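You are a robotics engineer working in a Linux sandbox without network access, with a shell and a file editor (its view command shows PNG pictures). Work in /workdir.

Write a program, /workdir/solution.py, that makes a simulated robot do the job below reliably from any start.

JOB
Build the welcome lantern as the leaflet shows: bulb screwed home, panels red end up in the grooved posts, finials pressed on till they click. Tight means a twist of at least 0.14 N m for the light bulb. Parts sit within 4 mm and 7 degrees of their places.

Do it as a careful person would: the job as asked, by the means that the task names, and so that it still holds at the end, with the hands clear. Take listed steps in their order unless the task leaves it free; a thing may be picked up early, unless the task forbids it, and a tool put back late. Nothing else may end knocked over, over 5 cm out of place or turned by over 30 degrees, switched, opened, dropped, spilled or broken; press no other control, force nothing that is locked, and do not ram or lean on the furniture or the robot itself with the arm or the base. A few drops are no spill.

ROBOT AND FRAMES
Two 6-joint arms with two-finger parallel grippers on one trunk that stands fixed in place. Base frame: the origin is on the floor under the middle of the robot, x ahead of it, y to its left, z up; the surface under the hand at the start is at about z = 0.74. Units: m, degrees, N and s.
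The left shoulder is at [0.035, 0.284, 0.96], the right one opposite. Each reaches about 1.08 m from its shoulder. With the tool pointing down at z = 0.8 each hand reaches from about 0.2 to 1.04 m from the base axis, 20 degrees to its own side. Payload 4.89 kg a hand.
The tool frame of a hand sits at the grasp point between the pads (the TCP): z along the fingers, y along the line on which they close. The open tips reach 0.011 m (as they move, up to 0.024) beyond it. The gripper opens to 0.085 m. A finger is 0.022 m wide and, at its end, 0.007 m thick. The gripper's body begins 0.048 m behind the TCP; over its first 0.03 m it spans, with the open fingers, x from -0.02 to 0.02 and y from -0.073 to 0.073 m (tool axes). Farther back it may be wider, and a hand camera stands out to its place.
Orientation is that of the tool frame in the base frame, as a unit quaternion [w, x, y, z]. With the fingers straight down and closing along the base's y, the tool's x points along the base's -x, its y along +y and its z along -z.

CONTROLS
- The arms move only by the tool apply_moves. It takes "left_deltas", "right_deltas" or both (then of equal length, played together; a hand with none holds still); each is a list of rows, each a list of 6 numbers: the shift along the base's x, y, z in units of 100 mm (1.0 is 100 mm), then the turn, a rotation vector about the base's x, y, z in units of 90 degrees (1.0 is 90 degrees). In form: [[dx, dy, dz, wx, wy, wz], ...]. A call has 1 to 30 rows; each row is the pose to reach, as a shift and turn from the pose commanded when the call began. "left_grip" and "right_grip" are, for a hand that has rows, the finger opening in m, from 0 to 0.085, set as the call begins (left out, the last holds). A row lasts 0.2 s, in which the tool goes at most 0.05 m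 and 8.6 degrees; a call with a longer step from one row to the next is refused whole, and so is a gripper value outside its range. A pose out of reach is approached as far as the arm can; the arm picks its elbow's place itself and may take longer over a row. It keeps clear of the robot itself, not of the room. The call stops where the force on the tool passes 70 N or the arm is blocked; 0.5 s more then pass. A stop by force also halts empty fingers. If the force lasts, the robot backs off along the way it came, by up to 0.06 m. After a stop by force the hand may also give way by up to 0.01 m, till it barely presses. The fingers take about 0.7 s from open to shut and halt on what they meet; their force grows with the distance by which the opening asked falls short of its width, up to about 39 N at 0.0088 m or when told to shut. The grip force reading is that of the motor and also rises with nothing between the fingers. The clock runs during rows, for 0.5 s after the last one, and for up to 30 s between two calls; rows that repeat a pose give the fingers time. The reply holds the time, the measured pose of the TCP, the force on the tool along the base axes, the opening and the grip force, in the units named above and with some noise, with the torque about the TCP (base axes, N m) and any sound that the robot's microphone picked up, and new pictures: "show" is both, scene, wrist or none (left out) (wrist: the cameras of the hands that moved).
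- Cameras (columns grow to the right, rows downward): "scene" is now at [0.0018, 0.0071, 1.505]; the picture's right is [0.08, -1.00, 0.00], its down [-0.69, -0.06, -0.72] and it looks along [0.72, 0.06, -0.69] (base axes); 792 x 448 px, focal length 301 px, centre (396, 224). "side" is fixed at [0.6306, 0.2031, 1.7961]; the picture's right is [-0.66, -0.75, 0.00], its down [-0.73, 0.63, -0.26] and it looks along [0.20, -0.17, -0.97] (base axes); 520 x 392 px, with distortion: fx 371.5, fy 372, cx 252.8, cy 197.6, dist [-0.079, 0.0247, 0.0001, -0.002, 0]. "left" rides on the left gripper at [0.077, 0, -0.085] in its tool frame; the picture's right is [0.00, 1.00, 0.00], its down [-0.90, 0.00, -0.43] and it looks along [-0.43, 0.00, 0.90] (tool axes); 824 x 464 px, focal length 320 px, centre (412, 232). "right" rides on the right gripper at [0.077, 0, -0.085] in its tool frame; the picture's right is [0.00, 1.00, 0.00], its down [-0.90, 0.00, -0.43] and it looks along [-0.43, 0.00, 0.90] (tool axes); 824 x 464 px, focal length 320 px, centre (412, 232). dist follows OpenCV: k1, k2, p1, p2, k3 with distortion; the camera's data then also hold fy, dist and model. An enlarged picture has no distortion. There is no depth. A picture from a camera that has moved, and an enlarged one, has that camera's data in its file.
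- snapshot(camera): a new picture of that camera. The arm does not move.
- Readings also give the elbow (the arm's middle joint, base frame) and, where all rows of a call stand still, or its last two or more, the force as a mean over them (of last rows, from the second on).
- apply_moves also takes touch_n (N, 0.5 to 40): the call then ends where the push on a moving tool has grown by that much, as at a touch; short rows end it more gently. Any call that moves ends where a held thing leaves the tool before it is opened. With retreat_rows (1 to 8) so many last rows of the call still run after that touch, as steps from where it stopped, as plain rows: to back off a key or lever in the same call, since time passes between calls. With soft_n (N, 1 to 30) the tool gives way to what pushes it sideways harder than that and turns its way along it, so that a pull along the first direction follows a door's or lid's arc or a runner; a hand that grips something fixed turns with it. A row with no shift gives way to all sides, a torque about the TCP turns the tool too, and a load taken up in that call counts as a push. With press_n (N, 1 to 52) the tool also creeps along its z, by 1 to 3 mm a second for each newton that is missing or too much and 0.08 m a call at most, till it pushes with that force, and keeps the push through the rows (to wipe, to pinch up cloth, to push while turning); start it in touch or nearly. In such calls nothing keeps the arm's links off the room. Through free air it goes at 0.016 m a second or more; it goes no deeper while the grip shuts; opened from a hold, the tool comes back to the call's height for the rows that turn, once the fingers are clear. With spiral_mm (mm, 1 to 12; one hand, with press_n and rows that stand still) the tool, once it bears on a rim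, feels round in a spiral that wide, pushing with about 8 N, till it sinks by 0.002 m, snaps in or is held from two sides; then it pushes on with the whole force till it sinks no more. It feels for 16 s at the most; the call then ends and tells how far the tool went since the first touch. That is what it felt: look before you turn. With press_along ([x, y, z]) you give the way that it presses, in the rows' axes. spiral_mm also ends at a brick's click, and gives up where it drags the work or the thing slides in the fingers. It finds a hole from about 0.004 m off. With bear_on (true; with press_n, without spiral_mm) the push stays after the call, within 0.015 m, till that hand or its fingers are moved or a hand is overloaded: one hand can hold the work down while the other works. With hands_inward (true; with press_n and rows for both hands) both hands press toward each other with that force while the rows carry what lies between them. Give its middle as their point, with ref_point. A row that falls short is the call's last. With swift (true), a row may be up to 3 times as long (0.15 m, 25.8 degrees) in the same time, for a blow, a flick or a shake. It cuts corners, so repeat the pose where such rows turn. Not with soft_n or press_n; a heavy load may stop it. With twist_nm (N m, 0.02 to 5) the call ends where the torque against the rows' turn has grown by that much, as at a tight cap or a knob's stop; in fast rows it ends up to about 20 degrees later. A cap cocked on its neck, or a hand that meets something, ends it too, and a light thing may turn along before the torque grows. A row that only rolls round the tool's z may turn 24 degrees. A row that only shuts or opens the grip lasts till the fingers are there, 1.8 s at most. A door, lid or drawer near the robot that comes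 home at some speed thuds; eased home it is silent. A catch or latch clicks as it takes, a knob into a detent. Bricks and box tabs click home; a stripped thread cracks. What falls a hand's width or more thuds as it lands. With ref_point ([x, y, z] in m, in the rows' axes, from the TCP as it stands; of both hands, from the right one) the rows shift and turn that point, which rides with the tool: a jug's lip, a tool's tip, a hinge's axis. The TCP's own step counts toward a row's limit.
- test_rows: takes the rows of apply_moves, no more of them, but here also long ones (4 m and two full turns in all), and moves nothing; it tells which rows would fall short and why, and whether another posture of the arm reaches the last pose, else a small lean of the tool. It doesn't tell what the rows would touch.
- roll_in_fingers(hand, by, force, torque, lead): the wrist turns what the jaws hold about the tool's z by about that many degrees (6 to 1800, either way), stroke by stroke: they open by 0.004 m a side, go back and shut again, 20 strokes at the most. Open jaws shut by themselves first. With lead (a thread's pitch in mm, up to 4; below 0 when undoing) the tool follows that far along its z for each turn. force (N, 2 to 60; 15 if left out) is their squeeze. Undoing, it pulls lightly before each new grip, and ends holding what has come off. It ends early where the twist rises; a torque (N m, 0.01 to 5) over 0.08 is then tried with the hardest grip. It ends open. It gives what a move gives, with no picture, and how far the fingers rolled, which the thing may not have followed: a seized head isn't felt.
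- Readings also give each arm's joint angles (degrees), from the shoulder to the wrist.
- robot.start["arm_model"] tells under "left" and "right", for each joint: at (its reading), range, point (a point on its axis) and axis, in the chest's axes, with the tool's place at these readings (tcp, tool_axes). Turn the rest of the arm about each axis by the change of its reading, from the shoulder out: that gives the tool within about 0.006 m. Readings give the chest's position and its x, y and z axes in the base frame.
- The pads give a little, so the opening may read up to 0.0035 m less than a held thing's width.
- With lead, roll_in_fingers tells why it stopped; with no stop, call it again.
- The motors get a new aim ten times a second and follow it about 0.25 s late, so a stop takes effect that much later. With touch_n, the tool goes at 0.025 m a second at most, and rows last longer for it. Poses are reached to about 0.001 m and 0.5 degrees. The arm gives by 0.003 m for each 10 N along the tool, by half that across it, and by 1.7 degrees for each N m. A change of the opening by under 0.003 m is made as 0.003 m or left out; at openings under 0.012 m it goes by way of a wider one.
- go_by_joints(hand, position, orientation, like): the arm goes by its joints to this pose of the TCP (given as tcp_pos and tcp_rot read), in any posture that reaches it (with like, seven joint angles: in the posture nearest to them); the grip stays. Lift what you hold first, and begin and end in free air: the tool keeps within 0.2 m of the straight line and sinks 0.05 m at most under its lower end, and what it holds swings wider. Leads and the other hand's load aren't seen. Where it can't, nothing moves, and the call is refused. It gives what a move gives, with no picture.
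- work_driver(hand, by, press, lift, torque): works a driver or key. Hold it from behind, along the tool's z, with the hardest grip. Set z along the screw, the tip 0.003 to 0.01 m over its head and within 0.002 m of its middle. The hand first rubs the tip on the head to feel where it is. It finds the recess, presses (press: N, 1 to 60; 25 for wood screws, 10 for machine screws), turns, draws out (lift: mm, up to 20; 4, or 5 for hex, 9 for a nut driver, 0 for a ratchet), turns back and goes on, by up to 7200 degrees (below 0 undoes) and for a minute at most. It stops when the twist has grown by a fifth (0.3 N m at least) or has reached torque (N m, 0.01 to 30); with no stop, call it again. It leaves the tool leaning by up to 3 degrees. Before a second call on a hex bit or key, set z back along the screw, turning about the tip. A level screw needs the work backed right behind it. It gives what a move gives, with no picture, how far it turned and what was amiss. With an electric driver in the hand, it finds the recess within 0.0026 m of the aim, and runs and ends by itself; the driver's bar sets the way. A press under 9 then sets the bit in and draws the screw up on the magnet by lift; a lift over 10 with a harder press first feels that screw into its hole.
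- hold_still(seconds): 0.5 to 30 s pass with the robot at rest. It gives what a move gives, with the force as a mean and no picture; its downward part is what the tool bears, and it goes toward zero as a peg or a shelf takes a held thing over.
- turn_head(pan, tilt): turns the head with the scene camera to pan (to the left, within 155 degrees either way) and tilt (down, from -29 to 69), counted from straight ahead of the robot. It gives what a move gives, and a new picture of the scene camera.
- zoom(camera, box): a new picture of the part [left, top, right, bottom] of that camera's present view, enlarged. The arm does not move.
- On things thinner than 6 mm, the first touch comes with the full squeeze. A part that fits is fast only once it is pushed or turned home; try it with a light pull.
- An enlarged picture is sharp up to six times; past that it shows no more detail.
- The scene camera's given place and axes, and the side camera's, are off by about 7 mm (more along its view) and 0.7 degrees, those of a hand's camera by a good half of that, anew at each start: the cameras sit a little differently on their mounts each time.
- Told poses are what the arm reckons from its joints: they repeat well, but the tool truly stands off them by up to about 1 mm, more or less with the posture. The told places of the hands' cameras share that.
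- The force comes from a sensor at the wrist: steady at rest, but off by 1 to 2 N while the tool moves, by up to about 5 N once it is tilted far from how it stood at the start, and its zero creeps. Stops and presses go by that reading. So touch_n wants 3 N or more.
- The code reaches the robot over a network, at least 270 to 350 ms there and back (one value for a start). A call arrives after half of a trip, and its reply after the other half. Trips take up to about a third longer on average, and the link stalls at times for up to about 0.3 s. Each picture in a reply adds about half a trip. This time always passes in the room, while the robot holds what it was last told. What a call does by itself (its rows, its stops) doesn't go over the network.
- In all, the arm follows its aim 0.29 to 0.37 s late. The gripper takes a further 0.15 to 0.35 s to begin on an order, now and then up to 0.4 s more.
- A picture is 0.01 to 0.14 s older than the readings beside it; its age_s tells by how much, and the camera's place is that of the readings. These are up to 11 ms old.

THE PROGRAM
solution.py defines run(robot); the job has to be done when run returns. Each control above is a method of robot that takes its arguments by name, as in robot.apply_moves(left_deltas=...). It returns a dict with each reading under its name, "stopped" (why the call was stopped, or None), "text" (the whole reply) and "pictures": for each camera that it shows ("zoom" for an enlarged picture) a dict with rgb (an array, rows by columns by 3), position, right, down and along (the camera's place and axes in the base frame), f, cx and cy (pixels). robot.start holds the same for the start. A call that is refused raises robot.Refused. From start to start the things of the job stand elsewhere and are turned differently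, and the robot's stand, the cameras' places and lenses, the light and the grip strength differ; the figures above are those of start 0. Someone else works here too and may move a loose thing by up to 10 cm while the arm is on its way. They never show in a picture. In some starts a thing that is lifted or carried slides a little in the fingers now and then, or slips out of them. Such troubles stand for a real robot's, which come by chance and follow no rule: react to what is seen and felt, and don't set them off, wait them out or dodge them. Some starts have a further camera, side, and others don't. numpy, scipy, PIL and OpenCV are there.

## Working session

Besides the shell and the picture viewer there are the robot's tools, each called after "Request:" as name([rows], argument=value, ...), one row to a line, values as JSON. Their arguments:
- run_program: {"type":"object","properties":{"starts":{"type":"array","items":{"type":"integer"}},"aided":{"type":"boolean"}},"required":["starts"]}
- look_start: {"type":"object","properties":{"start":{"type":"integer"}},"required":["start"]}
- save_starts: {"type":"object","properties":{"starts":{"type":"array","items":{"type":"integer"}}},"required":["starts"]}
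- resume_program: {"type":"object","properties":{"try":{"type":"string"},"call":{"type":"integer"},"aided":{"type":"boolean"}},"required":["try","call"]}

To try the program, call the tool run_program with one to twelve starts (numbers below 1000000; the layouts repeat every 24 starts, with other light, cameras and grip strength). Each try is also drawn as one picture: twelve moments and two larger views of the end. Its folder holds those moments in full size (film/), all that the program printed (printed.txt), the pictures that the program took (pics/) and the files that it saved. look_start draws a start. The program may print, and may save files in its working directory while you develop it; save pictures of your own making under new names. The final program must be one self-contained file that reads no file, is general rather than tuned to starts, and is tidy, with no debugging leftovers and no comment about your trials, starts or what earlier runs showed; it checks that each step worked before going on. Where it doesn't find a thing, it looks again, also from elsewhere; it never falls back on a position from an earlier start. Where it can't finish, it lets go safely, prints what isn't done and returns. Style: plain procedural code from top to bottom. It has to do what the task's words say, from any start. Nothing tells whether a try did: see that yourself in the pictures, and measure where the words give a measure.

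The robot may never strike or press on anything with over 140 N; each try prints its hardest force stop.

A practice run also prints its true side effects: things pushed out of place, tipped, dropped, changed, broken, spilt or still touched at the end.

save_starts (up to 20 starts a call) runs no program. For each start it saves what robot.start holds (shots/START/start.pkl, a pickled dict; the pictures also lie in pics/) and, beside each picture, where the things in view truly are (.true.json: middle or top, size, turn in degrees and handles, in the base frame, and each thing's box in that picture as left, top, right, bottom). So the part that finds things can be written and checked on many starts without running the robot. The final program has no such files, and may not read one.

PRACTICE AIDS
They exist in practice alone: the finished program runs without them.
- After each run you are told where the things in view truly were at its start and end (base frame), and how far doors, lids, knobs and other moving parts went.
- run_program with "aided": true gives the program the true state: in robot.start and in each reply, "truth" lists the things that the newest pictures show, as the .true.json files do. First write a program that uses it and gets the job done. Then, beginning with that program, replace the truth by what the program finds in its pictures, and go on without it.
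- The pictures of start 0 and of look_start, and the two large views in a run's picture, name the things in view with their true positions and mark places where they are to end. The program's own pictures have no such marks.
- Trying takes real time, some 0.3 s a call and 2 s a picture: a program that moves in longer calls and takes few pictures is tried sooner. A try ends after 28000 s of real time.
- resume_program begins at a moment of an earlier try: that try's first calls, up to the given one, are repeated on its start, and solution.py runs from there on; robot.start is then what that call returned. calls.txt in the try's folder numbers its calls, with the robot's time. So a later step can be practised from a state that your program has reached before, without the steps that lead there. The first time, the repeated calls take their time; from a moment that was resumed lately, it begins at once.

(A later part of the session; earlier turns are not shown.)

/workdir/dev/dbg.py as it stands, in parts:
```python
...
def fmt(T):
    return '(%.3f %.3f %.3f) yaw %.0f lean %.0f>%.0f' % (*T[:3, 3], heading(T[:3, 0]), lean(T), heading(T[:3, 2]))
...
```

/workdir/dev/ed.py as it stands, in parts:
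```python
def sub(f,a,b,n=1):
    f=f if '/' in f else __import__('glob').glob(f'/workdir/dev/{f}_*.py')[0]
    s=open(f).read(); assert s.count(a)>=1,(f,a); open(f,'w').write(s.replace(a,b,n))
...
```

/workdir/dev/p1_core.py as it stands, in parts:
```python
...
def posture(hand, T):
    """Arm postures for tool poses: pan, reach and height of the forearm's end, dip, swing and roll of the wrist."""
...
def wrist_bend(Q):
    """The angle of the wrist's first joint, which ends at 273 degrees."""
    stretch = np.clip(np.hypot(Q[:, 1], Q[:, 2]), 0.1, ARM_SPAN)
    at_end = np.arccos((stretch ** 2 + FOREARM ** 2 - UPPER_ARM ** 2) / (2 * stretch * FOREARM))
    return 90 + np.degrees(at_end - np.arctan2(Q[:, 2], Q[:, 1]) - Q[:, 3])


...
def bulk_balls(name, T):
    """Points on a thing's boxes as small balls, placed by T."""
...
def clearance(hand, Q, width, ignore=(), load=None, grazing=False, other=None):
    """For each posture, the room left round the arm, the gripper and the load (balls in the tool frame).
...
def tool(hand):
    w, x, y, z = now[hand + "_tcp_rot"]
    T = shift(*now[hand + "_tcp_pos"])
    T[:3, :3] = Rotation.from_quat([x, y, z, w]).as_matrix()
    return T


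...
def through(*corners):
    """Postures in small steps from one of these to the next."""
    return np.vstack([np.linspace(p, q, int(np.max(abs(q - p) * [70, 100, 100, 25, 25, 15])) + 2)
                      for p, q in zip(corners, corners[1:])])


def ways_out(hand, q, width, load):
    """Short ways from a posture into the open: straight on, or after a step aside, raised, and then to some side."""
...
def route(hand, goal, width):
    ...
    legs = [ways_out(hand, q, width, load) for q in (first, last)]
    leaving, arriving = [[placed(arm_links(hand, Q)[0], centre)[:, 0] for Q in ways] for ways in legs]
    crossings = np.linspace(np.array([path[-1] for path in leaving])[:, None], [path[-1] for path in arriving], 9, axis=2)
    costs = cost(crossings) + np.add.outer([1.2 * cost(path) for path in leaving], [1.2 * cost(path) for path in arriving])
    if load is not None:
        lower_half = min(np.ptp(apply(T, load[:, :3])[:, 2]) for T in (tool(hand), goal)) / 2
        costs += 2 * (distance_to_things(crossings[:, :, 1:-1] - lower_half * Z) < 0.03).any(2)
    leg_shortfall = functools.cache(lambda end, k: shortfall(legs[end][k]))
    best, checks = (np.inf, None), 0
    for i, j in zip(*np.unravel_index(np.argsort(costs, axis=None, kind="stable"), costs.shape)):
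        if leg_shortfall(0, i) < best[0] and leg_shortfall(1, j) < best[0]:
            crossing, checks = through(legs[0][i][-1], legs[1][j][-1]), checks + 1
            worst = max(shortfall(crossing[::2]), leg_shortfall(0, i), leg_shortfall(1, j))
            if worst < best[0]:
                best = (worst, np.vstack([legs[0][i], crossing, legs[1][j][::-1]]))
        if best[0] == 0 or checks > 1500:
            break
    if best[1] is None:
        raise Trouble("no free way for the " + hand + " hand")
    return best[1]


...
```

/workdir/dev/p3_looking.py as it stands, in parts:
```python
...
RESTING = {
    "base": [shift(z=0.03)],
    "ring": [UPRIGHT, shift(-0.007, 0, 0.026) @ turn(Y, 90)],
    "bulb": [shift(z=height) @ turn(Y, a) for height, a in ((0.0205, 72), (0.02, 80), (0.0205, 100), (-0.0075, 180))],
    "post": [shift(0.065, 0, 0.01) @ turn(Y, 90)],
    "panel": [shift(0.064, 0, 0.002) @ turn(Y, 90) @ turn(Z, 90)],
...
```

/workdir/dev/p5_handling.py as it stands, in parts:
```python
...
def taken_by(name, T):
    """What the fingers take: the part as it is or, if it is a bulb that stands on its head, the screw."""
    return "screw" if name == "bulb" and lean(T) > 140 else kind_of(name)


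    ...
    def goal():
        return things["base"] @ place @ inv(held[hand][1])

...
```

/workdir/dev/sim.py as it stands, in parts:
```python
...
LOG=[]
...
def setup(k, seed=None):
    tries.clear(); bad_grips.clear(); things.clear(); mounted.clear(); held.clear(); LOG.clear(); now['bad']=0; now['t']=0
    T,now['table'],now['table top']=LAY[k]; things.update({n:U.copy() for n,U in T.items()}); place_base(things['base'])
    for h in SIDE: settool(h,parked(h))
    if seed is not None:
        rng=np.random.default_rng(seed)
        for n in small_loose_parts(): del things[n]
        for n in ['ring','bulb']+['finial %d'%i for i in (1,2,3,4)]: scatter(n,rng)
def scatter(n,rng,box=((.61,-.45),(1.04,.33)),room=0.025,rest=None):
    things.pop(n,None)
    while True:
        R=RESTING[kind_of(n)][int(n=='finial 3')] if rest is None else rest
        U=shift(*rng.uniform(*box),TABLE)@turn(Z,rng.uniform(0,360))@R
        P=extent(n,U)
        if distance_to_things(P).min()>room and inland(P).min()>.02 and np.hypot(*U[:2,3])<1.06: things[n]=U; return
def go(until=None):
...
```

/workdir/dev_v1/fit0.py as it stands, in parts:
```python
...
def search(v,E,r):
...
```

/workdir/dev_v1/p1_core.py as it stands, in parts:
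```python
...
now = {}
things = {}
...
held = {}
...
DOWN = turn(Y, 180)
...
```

```bash
cd /workdir; cat dev/p6_fallen.py dev/p7_job.py
```

```text
# ---------------------------------------------------------------- a panel that has fallen

# A panel is too wide for the fingers, so one that lies flat is dragged till its red end juts over the table's edge.
# Its state is a turn, a distance from that edge and a place along it, counted in steps.
TURNS, DEPTHS, ALONG = np.arange(-180, 180, 15), np.arange(0.026, 0.56, 0.01), np.arange(-0.62, 0.625, 0.01)
# It follows the fingertips round only while it also moves on.
MOVES = [(a, i * (1 + abs(a)), j * (1 + abs(a))) for a in (-1, 0, 1) for i in (-1, 0, 1) for j in (-1, 0, 1) if i or j]
DRAG_GAP = 0.079


def flat_pose(angle, depth, along):
    return now["table"] @ shift(depth, along) @ turn(Z, angle) @ RESTING["panel"][0]


def flat_state(T):
    local = inv(now["table"]) @ T
    across = np.cross(local[:3, 0], Z) * np.sign(local[2, 1])
    return heading(across), *middle("panel", local)[:2]


def lies_flat(T):
    return abs(T[2, 1]) > 0.997 and middle("panel", T)[2] < TABLE + 0.006


def drag_costs(name):
    """For each state of the panel, how much it is to be shunned. Small parts count little: they can be laid aside."""
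    fine = lattice(np.arange(-0.064, 0.65, 0.005), np.arange(-0.71, 0.712, 0.005), [0.003]).reshape(143, -1, 3)
    points, inner = apply(now["table"], fine), np.s_[18:17 + 2 * len(DEPTHS):2, 18:17 + 2 * len(ALONG):2]
    spared = small_loose_parts() if lies_flat(things[name]) else []
    any_room, room = [distance_to_things(points, [name] + others).astype(np.float32) for others in ([], spared)]
    far = 8 * rise(np.min([np.linalg.norm((points - shoulder(hand))[..., :2], axis=2) for hand in SIDE], 0), 0.9, 1.02)
    costs = []
    for angle in TURNS:
        footprint = np.zeros((35, 35), np.uint8)
        corners = 17 + apply(turn(Z, angle), oblong(0.064, 0.049, 0))[:, 1::-1] / 0.005
        cv2.fillConvexPoly(footprint, corners.round().astype(np.int32), 1)
        gap, any_gap = cv2.erode(room, footprint), cv2.erode(any_room, footprint)
        overlap = cv2.filter2D(rise(-room, -0.005, 0), -1, footprint / footprint.sum())
        cost = 1 + far + 2 * rise(-any_gap, -0.012, 0) + 2 * rise(-gap, -0.02, 0) + 60 * rise(-gap, -0.004, 0) + 1500 * overlap
        costs.append(cost[inner] + 20 * (DEPTHS[:, None] < 0.07) * (abs(wrap(angle - 180)) > 15))
    return np.array(costs)


def way_to_edge(name):
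    """The states through which the panel is best dragged to a place where a hand can take it."""
    costs = drag_costs(name)
    offered = np.array([flat_pose(180, DEPTHS[0], y) for y in ALONG])
    grips = [offered @ shift(z=-0.012) @ S @ pointing(0, tilt) @ shift(z=-0.016) for S in QUARTERS[::2] for tilt in (0, -22, 22)]
    values = np.full(np.add(costs.shape, (0, 4, 4)), np.inf)
    inner = values[:, 2:-2, 2:-2]
    taking = np.min([awkwardness(hand, G, gap_for(name), [name], 98) + strain(hand, G @ STANDOFF, 98)
                     for hand in SIDE for G in grips], 0)
    inner[0, 0] = costs[0, 0] + 5 * np.maximum.reduce([np.roll(taking, k) for k in (-1, 0, 1)])
    for _, (a, i, j) in itertools.product(range(30), MOVES):
        onward = np.roll(values, -a, 0)[:, 2 + i:2 + i + len(DEPTHS), 2 + j:2 + j + len(ALONG)]
        np.minimum(inner, onward + costs * np.hypot(i, j), out=inner)
    angle, depth, along = flat_state(things[name])
    way = [(abs(wrap(TURNS - angle)).argmin(), abs(DEPTHS - depth).argmin(), abs(ALONG - along).argmin())]
    while way[-1][:2] != (0, 0):
        a, i, j = way[-1]
        way.append(min((((a + da) % len(TURNS), i + di, j + dj) for da, di, dj in MOVES),
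                       key=lambda s: values[s[0], s[1] + 2, s[2] + 2] + costs[way[-1]] * np.hypot(s[1] - i, s[2] - j)))
        if len(way) > 100 or not np.isfinite(values[way[-1][0], way[-1][1] + 2, way[-1][2] + 2]):
            raise Trouble("there is no way to drag the panel")
    return [(TURNS[a], DEPTHS[i], ALONG[j]) for a, i, j in way]


def choose_press(name, motions):
    """The hand and pose in which the open fingertips best take the panel through these motions; and how many of them."""
    T = things[name]
    face = T @ shift(z=-0.064) @ turn(X, -90 * np.sign(T[2, 1])) @ shift(z=0.002)
    tips, best = oblong(0.011, DRAG_GAP / 2 + 0.007, 0), (np.inf, None)
    feet = [shift(x, y) @ S for x in (0, -0.015, 0.015, -0.035, 0.035) for y in (0, -0.015, 0.015, -0.03, 0.03, -0.048, 0.048)
            for S in SPINS[::2]]
    feet = [F for F in feet if (abs(apply(F, tips)[:, :2]) < (0.047, 0.06)).all()]
    choices = [(face @ F, face @ F @ shift(z=0.011 * abs(np.sin(np.radians(tilt)))) @ pointing(0, tilt) @ shift(z=-fingertip(DRAG_GAP)),
                (tilt / 25) ** 2 + 400 * (F[:2, 3] ** 2).sum()) for F in feet for tilt in range(-45, 46, 15)]
    feet, poses, extra = map(np.array, zip(*choices))
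    for hand in SIDE:
        costs = extra + 60 * (feet[:, 2, 3] - face[2, 3]) + strain(hand, shift(z=0.04) @ poses)
        for count, M in enumerate([UPRIGHT] + motions):
            costs[inland(placed(M @ feet, tips)).min(1) < 0.008] = np.inf
            left = np.isfinite(costs)
            costs[left] += awkwardness(hand, M @ poses[left], DRAG_GAP, [name]) / 4
            if count and costs.min() - 3 * count < best[0]:
                best = (costs.min() - 3 * count, (hand, poses[costs.argmin()], count))
    if best[1] is None:
        raise Trouble("the fallen panel is out of reach")
    return best[1]


def drag_stroke(name, way):
    """Presses the fingertips lightly on the panel, and drags it over the first steps of the way."""
    T = things[name]
    state = flat_state(T)
    steps = [flat_pose(*(step if lies_flat(T) else (state[0], *step[1:]))) for step in way[1:6] or way]
    motions = [P @ inv(flat_pose(*state)) for P in steps]
    hand, G, count = choose_press(name, motions)
    normal = T[:3, 1] * np.sign(T[2, 1])
    park(OTHER[hand])
    travel(hand, shift(*0.025 * normal) @ G, DRAG_GAP)
    straight(hand, shift(*-0.005 * normal) @ G, 0.003, touch_n=3)
    pressing = {"press_n": 5, "press_along": [float(v) for v in -normal]}
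    play(hand, [tool(hand)] * 3, **pressing)
    corners = [M @ tool(hand) for M in [UPRIGHT] + motions[:count]]
    stopped = play(hand, [P for A, B in zip(corners, corners[1:]) for P in between(A, B, 0.005)] + corners[-1:], **pressing)
    log('   stroke', hand, np.round(state, 3), count, 'of', len(way) - 1, np.round(flat_state(steps[count - 1]), 3), stopped, force(hand)) #D
    moved = tool(hand) @ inv(corners[0]) @ T
    things[name] = at((*moved[:2, 3], T[2, 3]), moved)
    straight(hand, shift(*0.05 * normal) @ tool(hand), touch_n=8)
    return hand


def drag_to_edge(name):
    """Drags a fallen panel off what it rests on or, if it lies flat, to the table's edge, looking after each stroke."""
    for _ in range(14):
        way = way_to_edge(name)
        if not lies_flat(things[name]):
            drag_stroke(name, way)
            del things[name]
            return
        swept = np.vstack([extent(name, flat_pose(*step)) for step in way[2:] or way])
        for other in small_loose_parts():
            if distance_to(swept, other, things[other]).min() < 0.002 and tries["clear " + other] < 2:
                tries["clear " + other] += 1
                return lay_aside(other, swept)
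        hand = drag_stroke(name, way)
        T = flat_pose(*flat_state(things[name]))
        view = take_picture(hand, extent(name, T), 0.03)
        guesses = [turn_about(T, a, middle(name, T)) for a in sorted(range(-45, 46, 3), key=abs)]
        things[name], share = best_fit(name, guesses, [view], UPRIGHT, (0.005, 0.005, 0, 0, 0, 5), (X, Y), 0.025)
        note('dragged', hand, view, [(name, things[name])], share) #D
        if share < 0.5:
            del things[name]
            raise Trouble("the panel did not follow the fingers")
        angle, depth, _ = flat_state(things[name])
        if abs(wrap(angle - 180)) < 9 and depth < DEPTHS[0] + 0.006:
            return


def rescue_panel(name):
    """Brings a fallen panel a step nearer to where its red end can be taken."""
    goals = [(flat_pose(angle, depth, y) @ S, abs(wrap(angle - 180)) / 90) for y in np.arange(-0.55, 0.56, 0.05) for S in QUARTERS[::2]
             for angle, depth in ((180, 0.026), (90, 0.014), (-90, 0.014), (0, 0.026))]
    goals = [(P, cost) for P, cost in goals if distance_to_things(extent(name, P), [name]).min() > 0.02]
    if not lies_flat(things[name]) and goals and choose(name, goals, 0.015):
        hand = take(name, lambda: goals, 0.015)
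        if hand is not None:
            return set_down(hand, goals)
    drag_to_edge(name)


# ---------------------------------------------------------------- the steps of the job

ORDER = ("ring", "bulb", "post", "panel", "frame", "finial")
BUILDING_SPOT = np.array([0.71, 0.0])


def upright_tool(point, name, width):
    """The hand and the pose, fingers straight down, that suit this point over a mounted part best."""
    best = (np.inf, None, None)
    for hand in SIDE:
        poses = np.array([at(point, pointing(yaw)) for yaw in range(-90, 91, 15)])
        costs = awkwardness(hand, poses, width, [name]) + strain(hand, shift(z=0.04) @ poses)
        if costs.min() < best[0]:
            best = (costs.min(), hand, poses[costs.argmin()])
    if best[1] is None:
        raise Trouble(f"the {kind_of(name)} is out of reach")
    park(OTHER[best[1]])
    return best[1:]


def find_base_again(hand):
    """Measures the base after it was handled, which may have turned it."""
    B = things["base"]
    view = look_from_elsewhere(hand, "base", B, [])
    B, share = best_fit("base", [turn_about(B, a) for a in sorted(range(-32, 33, 4), key=abs)], [view], UPRIGHT,
                        (0.01, 0.01, 0, 0, 0, 5), (X, Y), 0.012)
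    note('base again', hand, view, [('base', B)], share) #D
    if share < 0.55:
        del things["base"]
        raise Trouble("the base is not where it was seen")
    place_base(B)


def bring_base_near():
    """Sets the base where both hands reach all round the lantern."""
    small = {name: things.pop(name) for name in small_loose_parts()}
    spots = free_spots("base", BUILDING_SPOT, 0.12)
    things.update(small)
    if not spots or farthest(spots[0]) > farthest(things["base"][:3, 3]) - 0.02:
        return
    for name, T in small.items():
        if np.linalg.norm((middle(name, T) - spots[0])[:2]) < 0.135:
            lay_aside(name, spots[0] + lattice(*[np.linspace(-0.11, 0.11, 5)] * 2, [0]))
    goals = [(at(spots[0] + 0.03 * Z, things["base"]), 0)]
    hand = take("base", lambda: goals, 0.015)
    if hand is not None:
        set_down(hand, goals)
        find_base_again(hand)


def farthest(point):
    return max(np.linalg.norm((point - shoulder(hand))[:2]) for hand in SIDE)


def bulb_height(hand):
    """How far the middle of the globe is above the base."""
    T = things["bulb"]
    view = look_from_elsewhere(hand, "bulb", T, [], SLANTED)
    seat = mounted.pop("bulb")
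    place_base(things["base"])
    B, _ = fit_base(dict(view, around={}), 0.003)
    T, share = best_fit("bulb", [B @ shift(z=0.062)], [dict(view, around={"base": B})], UPRIGHT,
                        (0.0003, 0.0003, 0.005, 0, 0, 0), (Z, 0 * Z), 0.008)
    note('bulb height', hand, view, [('bulb', T)], share); log('   bulb height', T[2, 3] - B[2, 3]) #D
    mounted["bulb"] = seat
    place_base(things["base"])
    return T[2, 3] - B[2, 3]


def tighten_bulb():
    """Screws the bulb in till it is tight, and looks whether it has gone down all the way."""
    hand, G = upright_tool(things["bulb"][:3, 3] + 0.004 * Z, "bulb", 0.06)
    travel(hand, shift(z=0.045) @ G, 0.06)
    straight(hand, shift(z=0.02) @ G)
    settle(hand, shift(z=0.02) @ G)
    stopped = straight(hand, G, 0.004, touch_n=6)
    for _ in range(5):
        stopped = stopped or call("roll_in_fingers", hand=hand, by=600, force=15, torque=0.22, lead=2.8)["stopped"]
    sunk = G[2, 3] - tool(hand)[2, 3]
    log('   screwed', stopped, sunk) #D
    straight(hand, shift(z=0.05) @ tool(hand), grip=0.06)
    find_base_again(hand)
    height = bulb_height(hand)
    mounted["bulb"] = (0, shift(z=height))
    place_base(things["base"])
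    if "hold nothing" in (stopped or ""):
        del mounted["bulb"], things["bulb"]
        place_base(things["base"])
    if "torque asked for" not in (stopped or "") or height > 0.0635:
        raise Trouble("the bulb is not screwed home")


def press_finial(name):
    """Presses a finial with the shut fingertips, harder and harder, till it clicks."""
    hand, G = upright_tool(things[name][:3, 3] + (0.025 + fingertip(0)) * Z, name, 0)
    travel(hand, shift(z=0.03) @ G, 0)
    set_grip(hand, 0)
    now["clicked"] = False
    high = lower(hand, G)
    for push in (12, 20, 28, 36, 44, 52, 52):
        if now["clicked"] or not -0.003 < high < 0.007:
            break
        play(hand, [tool(hand)] * 4, press_n=push)
    log('   pressed', name, 'first touch', round(high, 4), 'push', push, 'now', round(tool(hand)[2, 3] - G[2, 3], 4), now['clicked']) #D
    home = now["clicked"] or -0.003 < high < 0.007 and tool(hand)[2, 3] - G[2, 3] < 0.0008
    straight(hand, shift(z=0.03) @ G, 0.006)
    if not home:
        del mounted[name], things[name]
        place_base(things["base"])
        raise Trouble("a finial did not click")


def get_to_know_the_table():
    views = look_round(tries["survey"] > 1)
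    things.clear()
    locate(views, NAMES[:5])
    for hand in SIDE:
        calibrate(hand)
    B = things["base"]
    things.clear()
    locate(views, NAMES)
    place_base(B if apart(B, things["base"])[0] < 0.01 else things["base"])


def look_again():
    """Finds what is lost, and what may have been pushed."""
    views = look_round(True)
    lost = [name for name in NAMES if name not in things and kind_of(name) in PLACES]
    for name in small_loose_parts():
        del things[name]
    for name in [name for name in LARGE_THINGS if name in things and name not in mounted]:
        things[name], share = best_fit(name, [things[name]], views, UPRIGHT, (0.003, 0.003, 0, 0, 0, 3), (X, Y), 0.006)
        log('  still there?', name, fmt(things[name]), round(share, 2)) #D
        if share < 0.62:
            del things[name]
    if "base" not in things:
        for name in mounted:
            things.pop(name, None)
        locate(views, ["base"])
    place_base(min((things["base"] @ Q for Q in QUARTERS), key=lambda B: apart(B, now["base was"])[1]))
    locate(views, NAMES, lost)


def next_step(last):
    """The next thing to do, as (title, function, arguments); None when all is done."""
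    if "survey" not in done:
        return "survey", get_to_know_the_table, ()
    search = "search", look_again, ()
    if "base" not in things or last != "search" and any(name not in things for name in NAMES):
        return search
    if "base" not in done and not mounted and farthest(things["base"][:3, 3]) > 0.79 and tries["base"] < 5:
        return "base", bring_base_near, ()
    for kind in ORDER:
        now["turn"] = kind
        names = [name for name in NAMES if kind_of(name) == kind]
        for name in names:
            if name in mounted and f"{name} fast" not in done and kind in ("bulb", "finial"):
                return (f"{name} fast", tighten_bulb, ()) if kind == "bulb" else (f"{name} fast", press_finial, (name,))
        loose = [name for name in names if name in things and name not in mounted]
        if loose:
            name = min(loose, key=lambda name: (not seat_of(name), tries[name] // 4))
            return name, mount, (name,)
        if any(name not in things for name in names):
            return search
    return None


def come_clear():
    """After a trouble: puts back what a hand holds, and draws both hands away."""
    for hand in SIDE:
        if hand not in held and opening(hand) < 0.08 and tool(hand)[2, 3] < TABLE + 0.35:
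            straight(hand, shift(z=0.01) @ tool(hand) @ STANDOFF, 0.008, touch_n=10)
    for hand in list(held):
        try:
            park(OTHER[hand])
            set_down(hand, [(now["taken from"], 0)])
        except Trouble:
            if hand in held:
                straight(hand, shift(z=-0.2) @ tool(hand), 0.005, touch_n=5)
                name = held[hand][0]
                let_go(hand)
                del things[name]
    for hand in SIDE:
        try:
            park(hand)
        except Trouble:
            straight(hand, tool(hand) @ STANDOFF, 0.008, touch_n=10)


def run(robot):
    now.update(robot.start, robot=robot, table=shift(0.45, 0, TABLE))
    if RESUME: load_state(robot, RESUME) #D
    title = None
    while (step := next_step(title)) and tries[step[0]] < (30 if step[0] == "search" else 12):
        title, action, arguments = step
        tries[title] += 1
        log('=====', title, now['t']) #D
        try:
            action(*arguments)
            done.add(title)
        except Trouble as trouble:
            print(f"{title}: {trouble}")
            log('TROUBLE', title, trouble); call('zoom', camera='scene', box=[236, 90, 556, 290]) #D
            come_clear()
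            if now.pop("base in doubt", False):
                del things["base"]
    come_clear()
    call('zoom', camera='scene', box=[296, 140, 496, 280]) #D
    undone = [name for name in NAMES if kind_of(name) in ORDER
              and (name not in mounted or kind_of(name) in ("bulb", "finial") and f"{name} fast" not in done)]
    print("Not done: " + ", ".join(undone) if undone else "The lantern is built.")
```

```bash
cd /workdir; cat dev/sim.py; echo ------; cat dev/t23.py; echo -----; cat dev/dbg.py; echo -----; cat dev/e15.py; echo ----; cat dev/par.sh; echo ----; cat dev/ed.py; echo; cat dev/off.py
```

```text
# planning-only simulator: perfect knowledge, no pictures
exec(open('/workdir/dev/off.py').read())
import time
LOG=[]
def log(*a): LOG.append(' '.join(map(str,a)))
def note(*a): pass
def call(control, **a):
    now['text']=''; now['t']=now.get('t',0)+1; stopped=None
    if control=='apply_moves':
        for h in SIDE:
            if h+'_deltas' in a:
                r=np.array(a[h+'_deltas'][-1]); T=tool(h); w=opening(h)
                if h+'_grip' in a:
                    w=a[h+'_grip']
                    if w==0 and now.get('aim'): w=WIDTH[kind_of(now['aim'])]
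                settool(h, at(T[:3,3]+r[:3]/10, turn(r[3:]*90)@T), w)
                if not within_reach(posture(h,tool(h)),0.817)[0]: log('UNREACH',h,fmt(tool(h)@DOWN)); now['bad']=now.get('bad',0)+1
        if 'press_n' in a: now['clicked']=True
    if control=='roll_in_fingers': stopped='torque asked for'
    return {'stopped':stopped,'text':''}
for h in SIDE: now[h+'_force']=[0,0,0]; now[h+'_grip_force']=0
def take_picture(hand, points=None, margin=0): return camera_at(hand, tool(hand), opening(hand))
def examine(name, views): now['aim']=taken_by(name,things[name]); return len(views)>1
def read_grooves(name, views): return True
def measure_held(hand): pass
def find_base_again(hand):
    look_from_elsewhere(hand,'base',things['base'],[]); place_base(things['base'])
def bulb_height(hand):
    look_from_elsewhere(hand, "bulb", things['bulb'], [], SLANTED); return 0.0606
def lower(hand, goal): straight(hand, goal); return 0.0
def check_standing(hand, name): pass
def look_again(): raise RuntimeError('lost')
LAY=pickle.load(open('/workdir/dev/layouts.pkl','rb'))
def setup(k, seed=None):
    tries.clear(); bad_grips.clear(); things.clear(); mounted.clear(); held.clear(); LOG.clear(); now['bad']=0; now['t']=0
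    T,now['table'],now['table top']=LAY[k]; things.update({n:U.copy() for n,U in T.items()}); place_base(things['base'])
    for h in SIDE: settool(h,parked(h))
    if seed is not None:
        rng=np.random.default_rng(seed)
        for n in small_loose_parts(): del things[n]
        for n in ['ring','bulb']+['finial %d'%i for i in (1,2,3,4)]: scatter(n,rng)
def scatter(n,rng,box=((.61,-.45),(1.04,.33)),room=0.025,rest=None):
    things.pop(n,None)
    while True:
        R=RESTING[kind_of(n)][int(n=='finial 3')] if rest is None else rest
        U=shift(*rng.uniform(*box),TABLE)@turn(Z,rng.uniform(0,360))@R
        P=extent(n,U)
        if distance_to_things(P).min()>room and inland(P).min()>.02 and np.hypot(*U[:2,3])<1.06: things[n]=U; return
def go(until=None):
    done.clear(); done.add('survey'); out=[]
    while (step:=next_step(None)) and len(out)<2:
        title,action,args=step
        if title==until: break
        tries[title]+=1
        if tries[title]>5: out.append(title+' loops'); break
        log('=====',title); where=fmt(things[title]) if title in things else ''
        try: action(*args); done.add(title)
        except Trouble as e:
            out.append(f'{title} {where}: {e}'); come_clear()
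    return out
if __name__=='__main__':
    for a in sys.argv[1:]:
        k,seed=(list(map(int,a.split(':')))+[None])[:2]
        t0=time.time(); setup(k,seed); out=go()
        print(a,out or 'ok','aside',[l.split('(')[0].split('down')[1].strip() for l in LOG if 'set down' in l],'unreach',now['bad'],'%.0fs'%(time.time()-t0),flush=True)
------
__name__='x'; exec(open('/workdir/dev/sim.py').read())
_examine=examine
def examine(name,views): now['aim']=taken_by(name,things[name]); return True
for a in sys.argv[1:]:
    k=int(a); res=[]
    for seed in range(4):
        setup(k); go('bulb'); rng=np.random.default_rng(seed+k*10); scatter('bulb',rng,room=0.012,rest=RESTING['bulb'][-1]); where=fmt(things['bulb']); LOG.clear(); t0=time.time()
        out=go('post 1'); print(k,seed,out or 'ok',[l[8:50] for l in LOG if 'grip ' in l][:0],where if out else '','%.0fs'%(time.time()-t0))
-----


# ---- development only
import pickle, time
def log(*a):
    with open('log.txt', 'a') as f: print(*a, file=f)
def rep(h, tag=''):
    log(tag, 't', now['t'], 'pos', now[h + '_tcp_pos'], 'F', now[h + '_force'], 'T', now[h + '_torque'], 'w', now[h + '_width'], 'gf', now[h + '_grip_force'], [l for l in now['text'].split('\n') if not l.startswith(('left_', 'right_', 't:', 'chest', 'head', 'left joints', 'right joints'))])
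def truth(name):
    return [(t['centre'], t['yaw'], t['tilt']) for t in now.get('truth', []) if name in t['name']]
def begin(robot):
    now['robot'] = robot; now.update(robot.start)
def keep(name, reply):
    for k, p in reply['pictures'].items():
        q = dict(p); q['rgb'] = cv2.imencode('.png', p['rgb'])[1]
        pickle.dump(dict(q, truth=reply.get('truth')), open(f'{name}_{k}.pkl', 'wb'))
def overlay(view, items):
    im = np.clip(view['rgb'][..., ::-1], 0, 255).astype(np.uint8).copy()
    for name, T in items:
        pts, _ = outline(view, name, T)
        for u in project(view, apply(T, pts)):
            cv2.circle(im, tuple(int(a) for a in np.round((u - 0.5) * 16)), 18, (0, 255, 0), -1, cv2.LINE_AA, 4)
    return im
def fmt(T):
    return '(%.3f %.3f %.3f) yaw %.0f lean %.0f>%.0f' % (*T[:3, 3], heading(T[:3, 0]), lean(T), heading(T[:3, 2]))
def keepview(view, tag):
    now['nv'] = now.get('nv', 0) + 1
    v = {k: x for k, x in view.items() if k not in ('tone', 'rgb') and isinstance(k, str)}
    v['jpg'] = cv2.imencode('.png', view['rgb'].astype(np.uint8))[1]; v['truth'] = now.get('truth'); v['held'] = dict(held)
    pickle.dump(v, open('v%03d_%s.pkl' % (now['nv'], tag.replace(' ', '')), 'wb'))
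def show(view, items, tag):
    keepview(view, tag)
    cv2.imwrite('o%03d_%s.jpg' % (now['nv'], tag.replace(' ', '')), overlay(view, items))
def scene(P, k=6):
    c = now['scam']; d = np.array(P) - c['position']; z = d @ c['along']
    u, v = 396 + c['f'] * (d @ c['right']) / z, 224 + c['f'] * (d @ c['down']) / z
    call('zoom', camera='scene', box=[float(a) for a in (u - 396 / k, v - 224 / k, u + 396 / k, v + 224 / k)])
K0 = {'left': [0, -.0013, .003, -.0033, -.0019, -.0039], 'right': [-.0002, -.00302, -.00622, .00132, .00065, .00348]}
def cal0():
    for h, k in K0.items(): mount_error[h] = nudge(np.r_[k[:3], -np.degrees(k[3:])])
def nearest_truth(name, T, views=None):
    c = [t for t in (sum((v.get('truth') or [] for v in views), []) if views else now.get('truth') or []) if t['name'].endswith(kind_of(name))]
    if not c: return ''
    m = apply(T, {'post': (0, 0, -.064), 'bulb': (0, 0, -.0145), 'base': (0, 0, -.002)}.get(kind_of(name), BULK[kind_of(name)][0][0]))
    t = min(c, key=lambda t: np.linalg.norm(np.array(t['centre']) - m))
    return 'err %s yaw %s tilt %s' % (((m - t['centre']) * 1000).round().astype(int), int(t['yaw']), t['tilt'])
def note(tag, hand, view, items, share):
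    view = dict(view, around=dict(view['around'], **dict(items)))
    show(view, items, tag)
    log('%3d t%4.0f' % (now['nv'], now['t']), tag, hand, fmt(items[0][1]) if items else '', 'share %.2f' % share, nearest_truth(*items[0]) if items else '')
RESUME = None
def save_state(tag):
    pickle.dump(dict(things=things, mounted=mounted, held=held, mount_error=mount_error, done=done, t=now['t'],
                     now={k: now[k] for k in ('table', 'table top', 'turn', 'taken from', 'held width', 't grip', 'base was') if k in now}), open(f'state_{tag}.pkl', 'wb'))
def load_state(robot, path):
    begin(robot); s = pickle.load(open(path, 'rb'))
    for k in ('things', 'mounted', 'held', 'mount_error'): globals()[k].update(s[k])
    now.update(s['now']); done.update(s['done']); place_base(things['base'])
_call, _come_clear = call, come_clear
def call(control, **a):
    reply = _call(control, **a); now['ncall'] = now.get('ncall', 0) + 1; return reply
def come_clear():
    _come_clear(); call('hold_still', seconds=0.5); save_state(now['ncall']); log('STATE', now['ncall'], now['t'])
def true_pose(kind):
    return [(np.round(t['centre'], 4).tolist(), t['yaw'], t['tilt']) for t in now.get('truth', []) if t['name'].endswith(kind)]
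-----
# practice: the fingers are opened on purpose somewhere in a carry
DROP = {'panel': 0.6, 'post': 0.35, 'frame': 0.5, 'bulb': 0.3, 'ring': 0.3, 'finial': 0.1}
_play, _pick_up = play, pick_up
def pick_up(hand, name, grip):
    rng = now.setdefault('rng', np.random.default_rng(int(now['robot'].start['left_tcp_pos'][0] * 1e4) + int(now['robot'].start['right_tcp_pos'][1] * -1e4)))
    first = name not in now.setdefault('had', set()); now['had'].add(name)
    now['doom'] = int(rng.integers(3, 34)) if first and rng.random() < DROP.get(kind_of(name), 0) else None
    _pick_up(hand, name, grip)
def play(hand, poses, grip=None, **options):
    k = now.get('doom')
    if hand not in held or k is None or 'touch_n' in options or len(poses) < 4:
        if 'touch_n' in options and hand in held: now['doom'] = None
        return _play(hand, poses, grip, **options)
    if k >= len(poses) - 1:
        now['doom'] = max(k - len(poses), 1); return _play(hand, poses, grip, **options)
    _play(hand, poses[:k], grip); now['doom'] = None
    name, g = held.pop(hand); log('DROPPED', name, 'at', fmt(tool(hand) @ g))
    _play(hand, poses[k:k + 4], opening(hand) + 0.012)
    raise Trouble(f'the {kind_of(name)} was dropped for practice')
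----
#!/bin/bash
# usage: dev/par.sh script.py args...  (splits args over two processes)
s=$1; shift; a=(); b=(); i=0
for x in "$@"; do if (( i % 2 )); then b+=($x); else a+=($x); fi; i=$((i+1)); done
export OMP_NUM_THREADS=1
python3 $s "${a[@]}" > /tmp/a.txt 2>&1 & python3 $s "${b[@]}" > /tmp/b.txt 2>&1; wait; cat /tmp/a.txt /tmp/b.txt
----
def sub(f,a,b,n=1):
    f=f if '/' in f else __import__('glob').glob(f'/workdir/dev/{f}_*.py')[0]
    s=open(f).read(); assert s.count(a)>=1,(f,a); open(f,'w').write(s.replace(a,b,n))
def redef(f,name,text):
    """replace a top-level function (or append it after another one when name is 'after X')"""
    import re
    f=__import__('glob').glob(f'/workdir/dev/{f}_*.py')[0]; s=open(f).read()
    after=name.startswith('after '); name=name.split()[-1]
    m=re.search(r'^def '+name+r'\(.*?(?=\n\n\n|\Z)',s,re.S|re.M); assert m,name
    new=(m.group(0).rstrip('\n')+'\n\n\n' if after else '')+text.strip('\n')
    rest=s[m.end():]
    if not text.strip(): rest=rest[3:]
    open(f,'w').write(s[:m.start()]+new+(rest or '\n'))

import sys, json, glob, os; sys.path.insert(0,'/workdir')
from tools import montage
for _f in sorted(glob.glob('/workdir/dev/p[0-9]_*.py'))+['/workdir/dev/dbg.py']:
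    exec(compile(open(_f).read(), _f, 'exec'))
def settool(hand, T, width=.085):
    q = Rotation.from_matrix(T[:3,:3]).as_quat(); now[hand+'_tcp_pos']=T[:3,3]; now[hand+'_tcp_rot']=[q[3],*q[:3]]; now[hand+'_width']=width
now['table']=shift(0.45,0,TABLE)
for _h in SIDE: settool(_h, parked(_h))
def fake(hand, p, width=0.085):
    axes = np.array([p["right"], p["down"], p["along"]], float).T
    C = shift(*p['position']); C[:3,:3]=Rotation.from_matrix(axes).as_matrix()
    T = C @ inv(HAND_CAMERA); q = Rotation.from_matrix(T[:3,:3]).as_quat()
    now[hand+'_tcp_pos']=T[:3,3]; now[hand+'_tcp_rot']=[q[3],*q[:3]]; now[hand+'_width']=width
    return view_of(hand, p)
def loadpng(hand, f, width=0.085):
    p=json.load(open(f[:-4]+'.json')); p['rgb']=cv2.imread(f)[...,::-1].copy(); return fake(hand,p,width)
def loadpkl(hand, f, width=0.085):
    p=pickle.load(open(f,'rb'))
    if p['rgb'].ndim<3: p['rgb']=cv2.imdecode(p['rgb'],1)
    v=fake(hand,p,p.get('opening',width)); v['truth']=p.get('truth'); return v
def loadview(f):
    v=pickle.load(open(f,'rb')); rgb=cv2.imdecode(v['jpg'],1).astype(np.float32)
    v['rgb']=rgb; v['tone']=np.sqrt(cv2.GaussianBlur(rgb,(0,0),0.8)); return v

def log(*a): print(*a)
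def survey_data(s, run='017'):
    vs=[loadview(f) for f in sorted(glob.glob(f'/workdir/runs/{run}_start{s}/v*survey.pkl'))][:6]
    seen=[]
    for t in sum((v['truth'] for v in vs), []):
        if not any(q['name']==t['name'] and np.linalg.norm(np.subtract(q['centre'],t['centre']))<.01 for q in seen): seen.append(t)
    return vs, seen
def plan_picture(extra=(), out='/tmp/plan.png'):
    im=np.full((520,1000,3),255,np.uint8); px=lambda P:(np.c_[500-P[:,1]*800,520-(P[:,0]-.5)*800]).astype(np.int32)
    cv2.polylines(im,[px(apply(now['table'],[(0,-1,0),(0,1,0)]))],False,(0,0,0),1)
    for n,T in list(things.items())+list(extra):
        for m,h in BULK[kind_of(n)]:
            P=apply(T,lattice(*[(a-b,a+b) for a,b in zip(m,h)])); cv2.polylines(im,[cv2.convexHull(px(P))],True,(200,0,0) if n in things and T is things[n] else (0,0,255),1)
    cv2.imwrite(out,im); return im
```

```bash
cd /workdir; sed -i "s/^for h in SIDE: now\[h+'_force'\]=\[0,0,0\]; now\[h+'_grip_force'\]=0/&\nnow['ncall']=0\ndef save_state(tag): pass/" dev/sim.py
cat > /tmp/d1.py <<'E'
__name__='x'; exec(open('/workdir/dev/sim.py').read())
def examine(name,views): now['aim']=taken_by(name,things[name]); return True
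_route=route
def route(hand,goal,width):
    try: return _route(hand,goal,width)
    except Trouble:
        first, last = posture(hand, tool(hand))[0], posture(hand, goal)[0]
        load = bulk_balls(*held[hand]) if hand in held else None
        print('first',np.round(first,2),'last',np.round(last,2), fmt(tool(hand)@DOWN), fmt(goal@DOWN))
        print('ends',clearance(hand, np.array([first, last]), width, load=load), wrist_bend(np.array([first,last])))
        for q in (first,last):
            print([ (round(clearance(hand,Q,width,load=load).min(),4)) for Q in ways_out(hand,q,width,load)[::9]])
        raise
for k,seed in ((2,3),(5,3)):
    setup(k); go('bulb'); rng=np.random.default_rng(seed+k*10); scatter('bulb',rng,room=0.012,rest=RESTING['bulb'][-1]); where=fmt(things['bulb']); LOG.clear(); t0=time.time()
    out=go('post 1'); print(k,seed,out or 'ok',where)
E
python3 /tmp/d1.py
```

```text
first [ 0.56  0.79 -0.04 -0.55 -0.78 -0.85] last [-0.14  0.8   0.06  0.83  0.01 -0.04] (0.894 0.058 0.829) yaw -30 lean 53>150 (0.758 -0.380 0.781) yaw -12 lean 48>-9
ends [0.0125     0.00861041] [140.49670562  51.01250508]
[np.float64(0.0125), np.float64(0.0125), np.float64(0.0125), np.float64(0.0125), np.float64(0.0125), np.float64(0.0125), np.float64(0.0125), np.float64(0.0125), np.float64(0.0125), np.float64(0.0125), np.float64(0.0125), np.float64(0.0125), np.float64(0.0125), np.float64(0.0125)]
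[np.float64(0.0086), np.float64(0.0086), np.float64(0.0086), np.float64(0.0086), np.float64(0.0086), np.float64(0.0086), np.float64(0.0086), np.float64(0.0086), np.float64(0.0086), np.float64(0.0086), np.float64(0.0086), np.float64(0.0086), np.float64(0.0086), np.float64(0.0086)]
first [ 0.56  0.79 -0.04 -0.55 -0.78 -0.85] last [-0.14  0.8   0.06  0.83  0.01 -0.04] (0.894 0.058 0.829) yaw -30 lean 53>150 (0.758 -0.380 0.781) yaw -12 lean 48>-9
ends [0.0125     0.00861041] [140.49670562  51.01250508]
[np.float64(0.0125), np.float64(0.0125), np.float64(0.0125), np.float64(0.0125), np.float64(0.0125), np.float64(0.0125), np.float64(0.0125), np.float64(0.0125), np.float64(0.0125), np.float64(0.0125), np.float64(0.0125), np.float64(0.0125), np.float64(0.0125), np.float64(0.0125)]
[np.float64(0.0086), np.float64(0.0086), np.float64(0.0086), np.float64(0.0086), np.float64(0.0086), np.float64(0.0086), np.float64(0.0086), np.float64(0.0086), np.float64(0.0086), np.float64(0.0086), np.float64(0.0086), np.float64(0.0086), np.float64(0.0086), np.float64(0.0086)]
2 3 ['bulb (0.908 0.050 0.733) yaw -134 lean 180>46: no free way for the right hand', 'bulb (0.908 0.050 0.733) yaw -134 lean 180>46: no free way for the right hand'] (0.908 0.050 0.733) yaw -134 lean 180>46
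first [ 0.57  0.75 -0.03 -0.54 -0.78 -0.87] last [-0.12  0.8   0.06  0.83 -0.03 -0.1 ] (0.854 0.049 0.829) yaw -30 lean 53>150 (0.758 -0.379 0.781) yaw -16 lean 48>-5
ends [0.0125     0.01281569] [147.97755508  49.6319299 ]
[np.float64(0.0125), np.float64(0.0125), np.float64(0.0125), np.float64(0.0125), np.float64(0.0125), np.float64(0.0125), np.float64(0.0125), np.float64(0.0125), np.float64(0.0125), np.float64(0.0125), np.float64(0.0125), np.float64(0.0125), np.float64(0.0125), np.float64(0.0125)]
[np.float64(0.0128), np.float64(0.0128), np.float64(0.0128), np.float64(0.0128), np.float64(0.0128), np.float64(0.0128), np.float64(0.0128), np.float64(0.0128), np.float64(0.0128), np.float64(0.0128), np.float64(0.0128), np.float64(0.0128), np.float64(0.0128), np.float64(0.0128)]
first [ 0.57  0.75 -0.03 -0.54 -0.78 -0.87] last [-0.12  0.8   0.06  0.83 -0.03 -0.1 ] (0.854 0.049 0.829) yaw -30 lean 53>150 (0.758 -0.379 0.781) yaw -16 lean 48>-5
ends [0.0125     0.01281569] [147.97755508  49.6319299 ]
[np.float64(0.0125), np.float64(0.0125), np.float64(0.0125), np.float64(0.0125), np.float64(0.0125), np.float64(0.0125), np.float64(0.0125), np.float64(0.0125), np.float64(0.0125), np.float64(0.0125), np.float64(0.0125), np.float64(0.0125), np.float64(0.0125), np.float64(0.0125)]
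[np.float64(0.0128), np.float64(0.0128), np.float64(0.0128), np.float64(0.0128), np.float64(0.0128), np.float64(0.0128), np.float64(0.0128), np.float64(0.0128), np.float64(0.0128), np.float64(0.0128), np.float64(0.0128), np.float64(0.0128), np.float64(0.0128), np.float64(0.0128)]
5 3 ['bulb (0.868 0.041 0.733) yaw -114 lean 180>66: no free way for the right hand', 'bulb (0.868 0.041 0.733) yaw -114 lean 180>66: no free way for the right hand'] (0.868 0.041 0.733) yaw -114 lean 180>66
```

```bash
cd /workdir; python3 - <<'E'
exec(open('dev/ed.py').read())
sub('p1','''    best, checks = (np.inf, None), 0
    for i, j in zip(*np.unravel_index(np.argsort(costs, axis=None, kind="stable"), costs.shape)):
        if leg_shortfall(0, i) < best[0] and leg_shortfall(1, j) < best[0]:
            crossing, checks = through(legs[0][i][-1], legs[1][j][-1]), checks + 1
''','''    best, offered, checks = (np.inf, None), 0, 0
    for i, j in zip(*np.unravel_index(np.argsort(costs, axis=None, kind="stable"), costs.shape)):
        offered += leg_shortfall(0, i) < best[0] and leg_shortfall(1, j) < best[0]
        # The longer the search lasts, the more of the ways on offer are passed over.
        if offered > checks + checks ** 2 // 60:
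            crossing, checks = through(legs[0][i][-1], legs[1][j][-1]), checks + 1
''')
sub('p1','''        if best[0] == 0 or checks > 1500:''','''        if best[0] == 0:''')
E
python3 /tmp/d1.py; cat dev/t19.py; time dev/par.sh dev/t23.py 0 1 2 3 4 5 6 7 8 9 10 11
```

```text
2 3 ok (0.908 0.050 0.733) yaw -134 lean 180>46
5 3 ok (0.868 0.041 0.733) yaw -114 lean 180>66
__name__='x'; exec(open('/workdir/dev/sim.py').read())
_route=route; stats=collections.defaultdict(list)
def route(hand, goal, width):
    t0=time.time(); Q=_route(hand,goal,width); dt=time.time()-t0
    if hand in held:
        n,g=held[hand]; P=arm_links(hand,Q)[0]@g; m=placed(P,middle(n,UPRIGHT)[None])[:,0]
        ds=np.linalg.norm(np.diff(m,axis=0),axis=1); over=abs(apply(inv(now['base was']),m)[1:,:2]).max(1)<.045
        stats[kind_of(n)].append((m[:,2].max()-max(m[0,2],m[-1,2]),ds.sum(),(ds*over).sum(),inland(m).min(),dt))
    else: stats['empty'].append((0,0,0,0,dt))
    return Q
for a in sys.argv[1:]:
    k,seed=(list(map(int,a.split(':')))+[None])[:2]
    t0=time.time(); setup(k,seed); out=go(); print(a,out or 'ok','%.0fs'%(time.time()-t0),flush=True)
for k,v in stats.items(): print(k,len(v),'rise,len,over,inland,t  mean',np.mean(v,0).round(3),'max',np.max(v,0).round(3),'min inland',np.min(v,0)[3].round(3))
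0 0 ok []  3s
0 1 ok []  2s
0 2 ok []  2s
0 3 ok []  3s
2 0 ok []  3s
2 1 ok []  2s
2 2 ok []  2s
2 3 ok []  4s
4 0 ok []  2s
4 1 ['bulb (1.020 0.149 0.733) yaw -135 lean 180>45: the bulb is out of reach', 'bulb (1.020 0.149 0.733) yaw -135 lean 180>45: the bulb is out of reach'] [] (1.020 0.149 0.733) yaw -135 lean 180>45 1s
4 2 ok []  2s
4 3 ok []  3s
6 0 ok []  2s
6 1 ok []  2s
6 2 ok []  2s
6 3 ok []  2s
8 0 ok []  3s
8 1 ok []  3s
8 2 ['bulb (1.031 -0.131 0.733) yaw 158 lean 180>-22: the bulb is out of reach', 'bulb (1.031 -0.131 0.733) yaw 158 lean 180>-22: the bulb is out of reach'] [] (1.031 -0.131 0.733) yaw 158 lean 180>-22 1s
8 3 ok []  3s
10 0 ok []  2s
10 1 ok []  2s
10 2 ok []  2s
10 3 ok []  2s
1 0 ok []  3s
1 1 ok []  3s
1 2 ok []  3s
1 3 ok []  2s
3 0 ok []  3s
3 1 ok []  2s
3 2 ok []  3s
3 3 ok []  2s
5 0 ok []  3s
5 1 ok []  2s
5 2 ok []  2s
5 3 ok []  3s
7 0 ok []  2s
7 1 ok []  2s
7 2 ok []  2s
7 3 ok []  2s
9 0 ok []  2s
9 1 ok []  2s
9 2 ok []  3s
9 3 ok []  2s
11 0 ok []  2s
11 1 ok []  2s
11 2 ok []  3s
11 3 ok []  3s
real	1m50.824s
user	3m31.564s
sys	0m3.494s
```

```bash
cd /workdir; cat dev/t5.py; time dev/par.sh dev/t19.py 0 1 2 3 4 5 6 7 8 9 10 11
```

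```text
exec(open('/workdir/dev/off.py').read())
import time
ims=[]
for s in map(int,sys.argv[1:]):
    t0=time.time(); L=[]; log=lambda *a: L.append(' '.join(map(str,a)))
    vs,tr=survey_data(s); things.clear(); locate(vs,NAMES)
    import re
    print(s,*[l.split()[1][:3]+(re.search(r'merit 0(\S+)',l).group(1) if 'merit' in l else '')+('/%d'%np.linalg.norm(list(map(int,re.search(r'err \[(.*?)\]',l).group(1).split()))) if 'err' in l else '') for l in L if 'edge' not in l],'%.0fs'%(time.time()-t0))
0 ok 14s
2 ok 13s
4 ok 13s
6 ok 15s
8 ok 12s
10 ok 12s
empty 585 rise,len,over,inland,t  mean [0.    0.    0.    0.    0.022] max [0.    0.    0.    0.    0.119] min inland 0.0
base 6 rise,len,over,inland,t  mean [0.018 0.161 0.06  0.136 0.143] max [0.02  0.221 0.066 0.157 0.162] min inland 0.131
ring 7 rise,len,over,inland,t  mean [0.024 0.315 0.065 0.118 0.166] max [0.037 0.385 0.085 0.134 0.203] min inland 0.06
bulb 9 rise,len,over,inland,t  mean [0.033 0.501 0.041 0.127 0.242] max [0.09  0.673 0.072 0.157 0.328] min inland 0.088
post 24 rise,len,over,inland,t  mean [0.041 0.5   0.009 0.13  0.211] max [0.23  1.065 0.117 0.224 0.841] min inland 0.031
panel 24 rise,len,over,inland,t  mean [0.02  0.476 0.022 0.135 0.218] max [0.074 0.71  0.121 0.209 0.343] min inland 0.077
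frame 6 rise,len,over,inland,t  mean [0.054 0.487 0.081 0.113 0.452] max [0.069 0.556 0.112 0.123 0.549] min inland 0.092
finial 33 rise,len,over,inland,t  mean [0.039 0.481 0.009 0.102 0.202] max [0.154 0.823 0.106 0.197 0.574] min inland 0.033
1 ok 14s
3 ok 13s
5 ok 12s
7 ok 12s
9 ok 13s
11 ok 15s
empty 586 rise,len,over,inland,t  mean [0.    0.    0.    0.    0.022] max [0.   0.   0.   0.   0.11] min inland 0.0
ring 8 rise,len,over,inland,t  mean [0.029 0.392 0.056 0.1   0.168] max [0.06  0.594 0.082 0.136 0.206] min inland 0.031
bulb 9 rise,len,over,inland,t  mean [0.026 0.497 0.039 0.122 0.223] max [0.05  0.635 0.072 0.143 0.445] min inland 0.09
base 6 rise,len,over,inland,t  mean [0.02  0.189 0.056 0.13  0.153] max [0.02  0.258 0.066 0.136 0.186] min inland 0.126
post 24 rise,len,over,inland,t  mean [0.023 0.478 0.    0.125 0.186] max [0.04  0.949 0.    0.21  0.649] min inland 0.039
panel 24 rise,len,over,inland,t  mean [0.029 0.48  0.021 0.129 0.231] max [0.074 0.747 0.104 0.19  0.443] min inland 0.073
frame 6 rise,len,over,inland,t  mean [0.063 0.522 0.07  0.125 0.445] max [0.079 0.675 0.108 0.136 0.552] min inland 0.111
finial 32 rise,len,over,inland,t  mean [0.041 0.479 0.01  0.111 0.227] max [0.1   0.922 0.125 0.194 0.416] min inland 0.029
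real	1m20.356s
user	2m37.540s
sys	0m1.442s
```

```bash
cd /workdir; python3 - <<'E'
s=open('dev/t5.py').read()
s=s.replace("""(re.search(r'merit 0(\\S+)',l).group(1) if 'merit' in l else '')""","""(re.search(r'(?:merit|score) (\\S+)',l).group(1).lstrip('0') if 'merit' in l or 'score' in l else '')""").replace("if 'edge' not in l]","if 'cand' not in l]")
open('dev/t5.py','w').write(s)
E
time dev/par.sh dev/t5.py 24 25 26 27 28 29 30 31 32 33 34 35
```

```text
24 lea.57 bas1.60/1 fra1.41/1 pan1.45 pan/1 pan/1 pan/1 pan/5 pos1.40 pos/2 pos/2 pos/2 pos/2 rin.63/4 fin.81/3 fin.81/1 fin.80/4 fin.79/4 bul.66/8 16s
26 lea.57 bas1.59/3 fra1.58/4 pan1.42 pan/2 pan/2 pan/2 pan/7 pos1.51 pos/4 pos/4 pos/4 pos/4 rin.87/3 fin.84/3 fin.83/1 fin.81/2 fin.77/2 bul.69/4 16s
28 lea.57 bas1.50/3 fra1.41/14 pan1.36 pan/4 pan/4 pan/4 pan/4 pos1.32 pos/3 pos/3 pos/3 pos/4 rin.85/2 fin.81/5 fin.78/3 fin.77/3 fin.70/3 bul.65/2 15s
30 lea.56 bas1.40/2 fra1.47/14 pan1.22 pan/0 pan/5 pan/0 pan/0 pos1.36 pos/7 pos/7 pos/8 pos/7 rin.87/1 fin.77/5 fin.76/4 fin.75/2 fin.70/1 bul.74/6 16s
32 lea.51 bas1.29/13 fra1.35/16 pan.98 pan/4 pan/5 pan/8 pan/11 pos1.14 pos/9 pos/9 pos/9 pos/8 rin.57/10 fin.76/10 fin.68/10 fin.55/10 fin.51/9 bul.58/11 16s
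34 lea.50 bas1.68/1 fra1.58/0 pan1.46 pan/2 pan/2 pan/2 pan/4 pos1.34 pos/2 pos/2 pos/2 pos/2 rin.78/3 fin.83/4 fin.82/1 fin.81/2 fin.80/2 bul.63/5 15s
25 lea.62 bas1.57/1 fra1.39/14 pan1.40 pan/4 pan/3 pan/3 pan/5 pos1.42 pos/2 pos/2 pos/2 pos/2 rin.88/4 fin.81/3 fin.81/5 fin.80/4 fin.80/6 bul.77/7 16s
27 lea.59 bas1.46/5 fra1.42/14 pan1.32 pan/5 pan/1 pan/5 pan/4 pos1.19 pos/5 pos/4 pos/5 pos/5 rin.85/1 fin.77/2 fin.75/1 fin.70/3 fin.70/1 bul.76/5 15s
29 lea.49 bas1.54/3 fra1.51/4 pan1.34 pan/2 pan/2 pan/2 pan/6 pos1.25 pos/1 pos/2 pos/2 pos/4 rin.46/8 fin.80/3 fin.79/4 fin.79/4 fin.78/4 bul.61/6 15s
31 lea.57 bas1.59/4 fra1.39/14 pan1.34 pan/6 pan/6 pan/6 pan/5 pos1.50 pos/2 pos/3 pos/3 pos/3 rin.85/2 fin.80/7 fin.76/3 fin.75/5 fin.73/4 bul.74/3 15s
33 lea.54 bas1.53/2 fra1.37/15 pan1.40 pan/3 pan/3 pan/3 pan/4 pos1.35 pos/2 pos/2 pos/2 pos/2 rin.69/9 fin.77/4 fin.70/6 fin.66/3 fin.66/4 bul.67/7 16s
35 lea.55 bas1.55/1 fra1.50/1 pan1.33 pan/2 pan/2 pan/2 pan/4 pos1.39 pos/4 pos/4 pos/4 pos/3 rin.89/1 fin.84/2 fin.82/3 fin.79/1 fin.78/3 bul.73/9 15s
real	1m33.702s
user	2m57.071s
sys	0m7.886s
```

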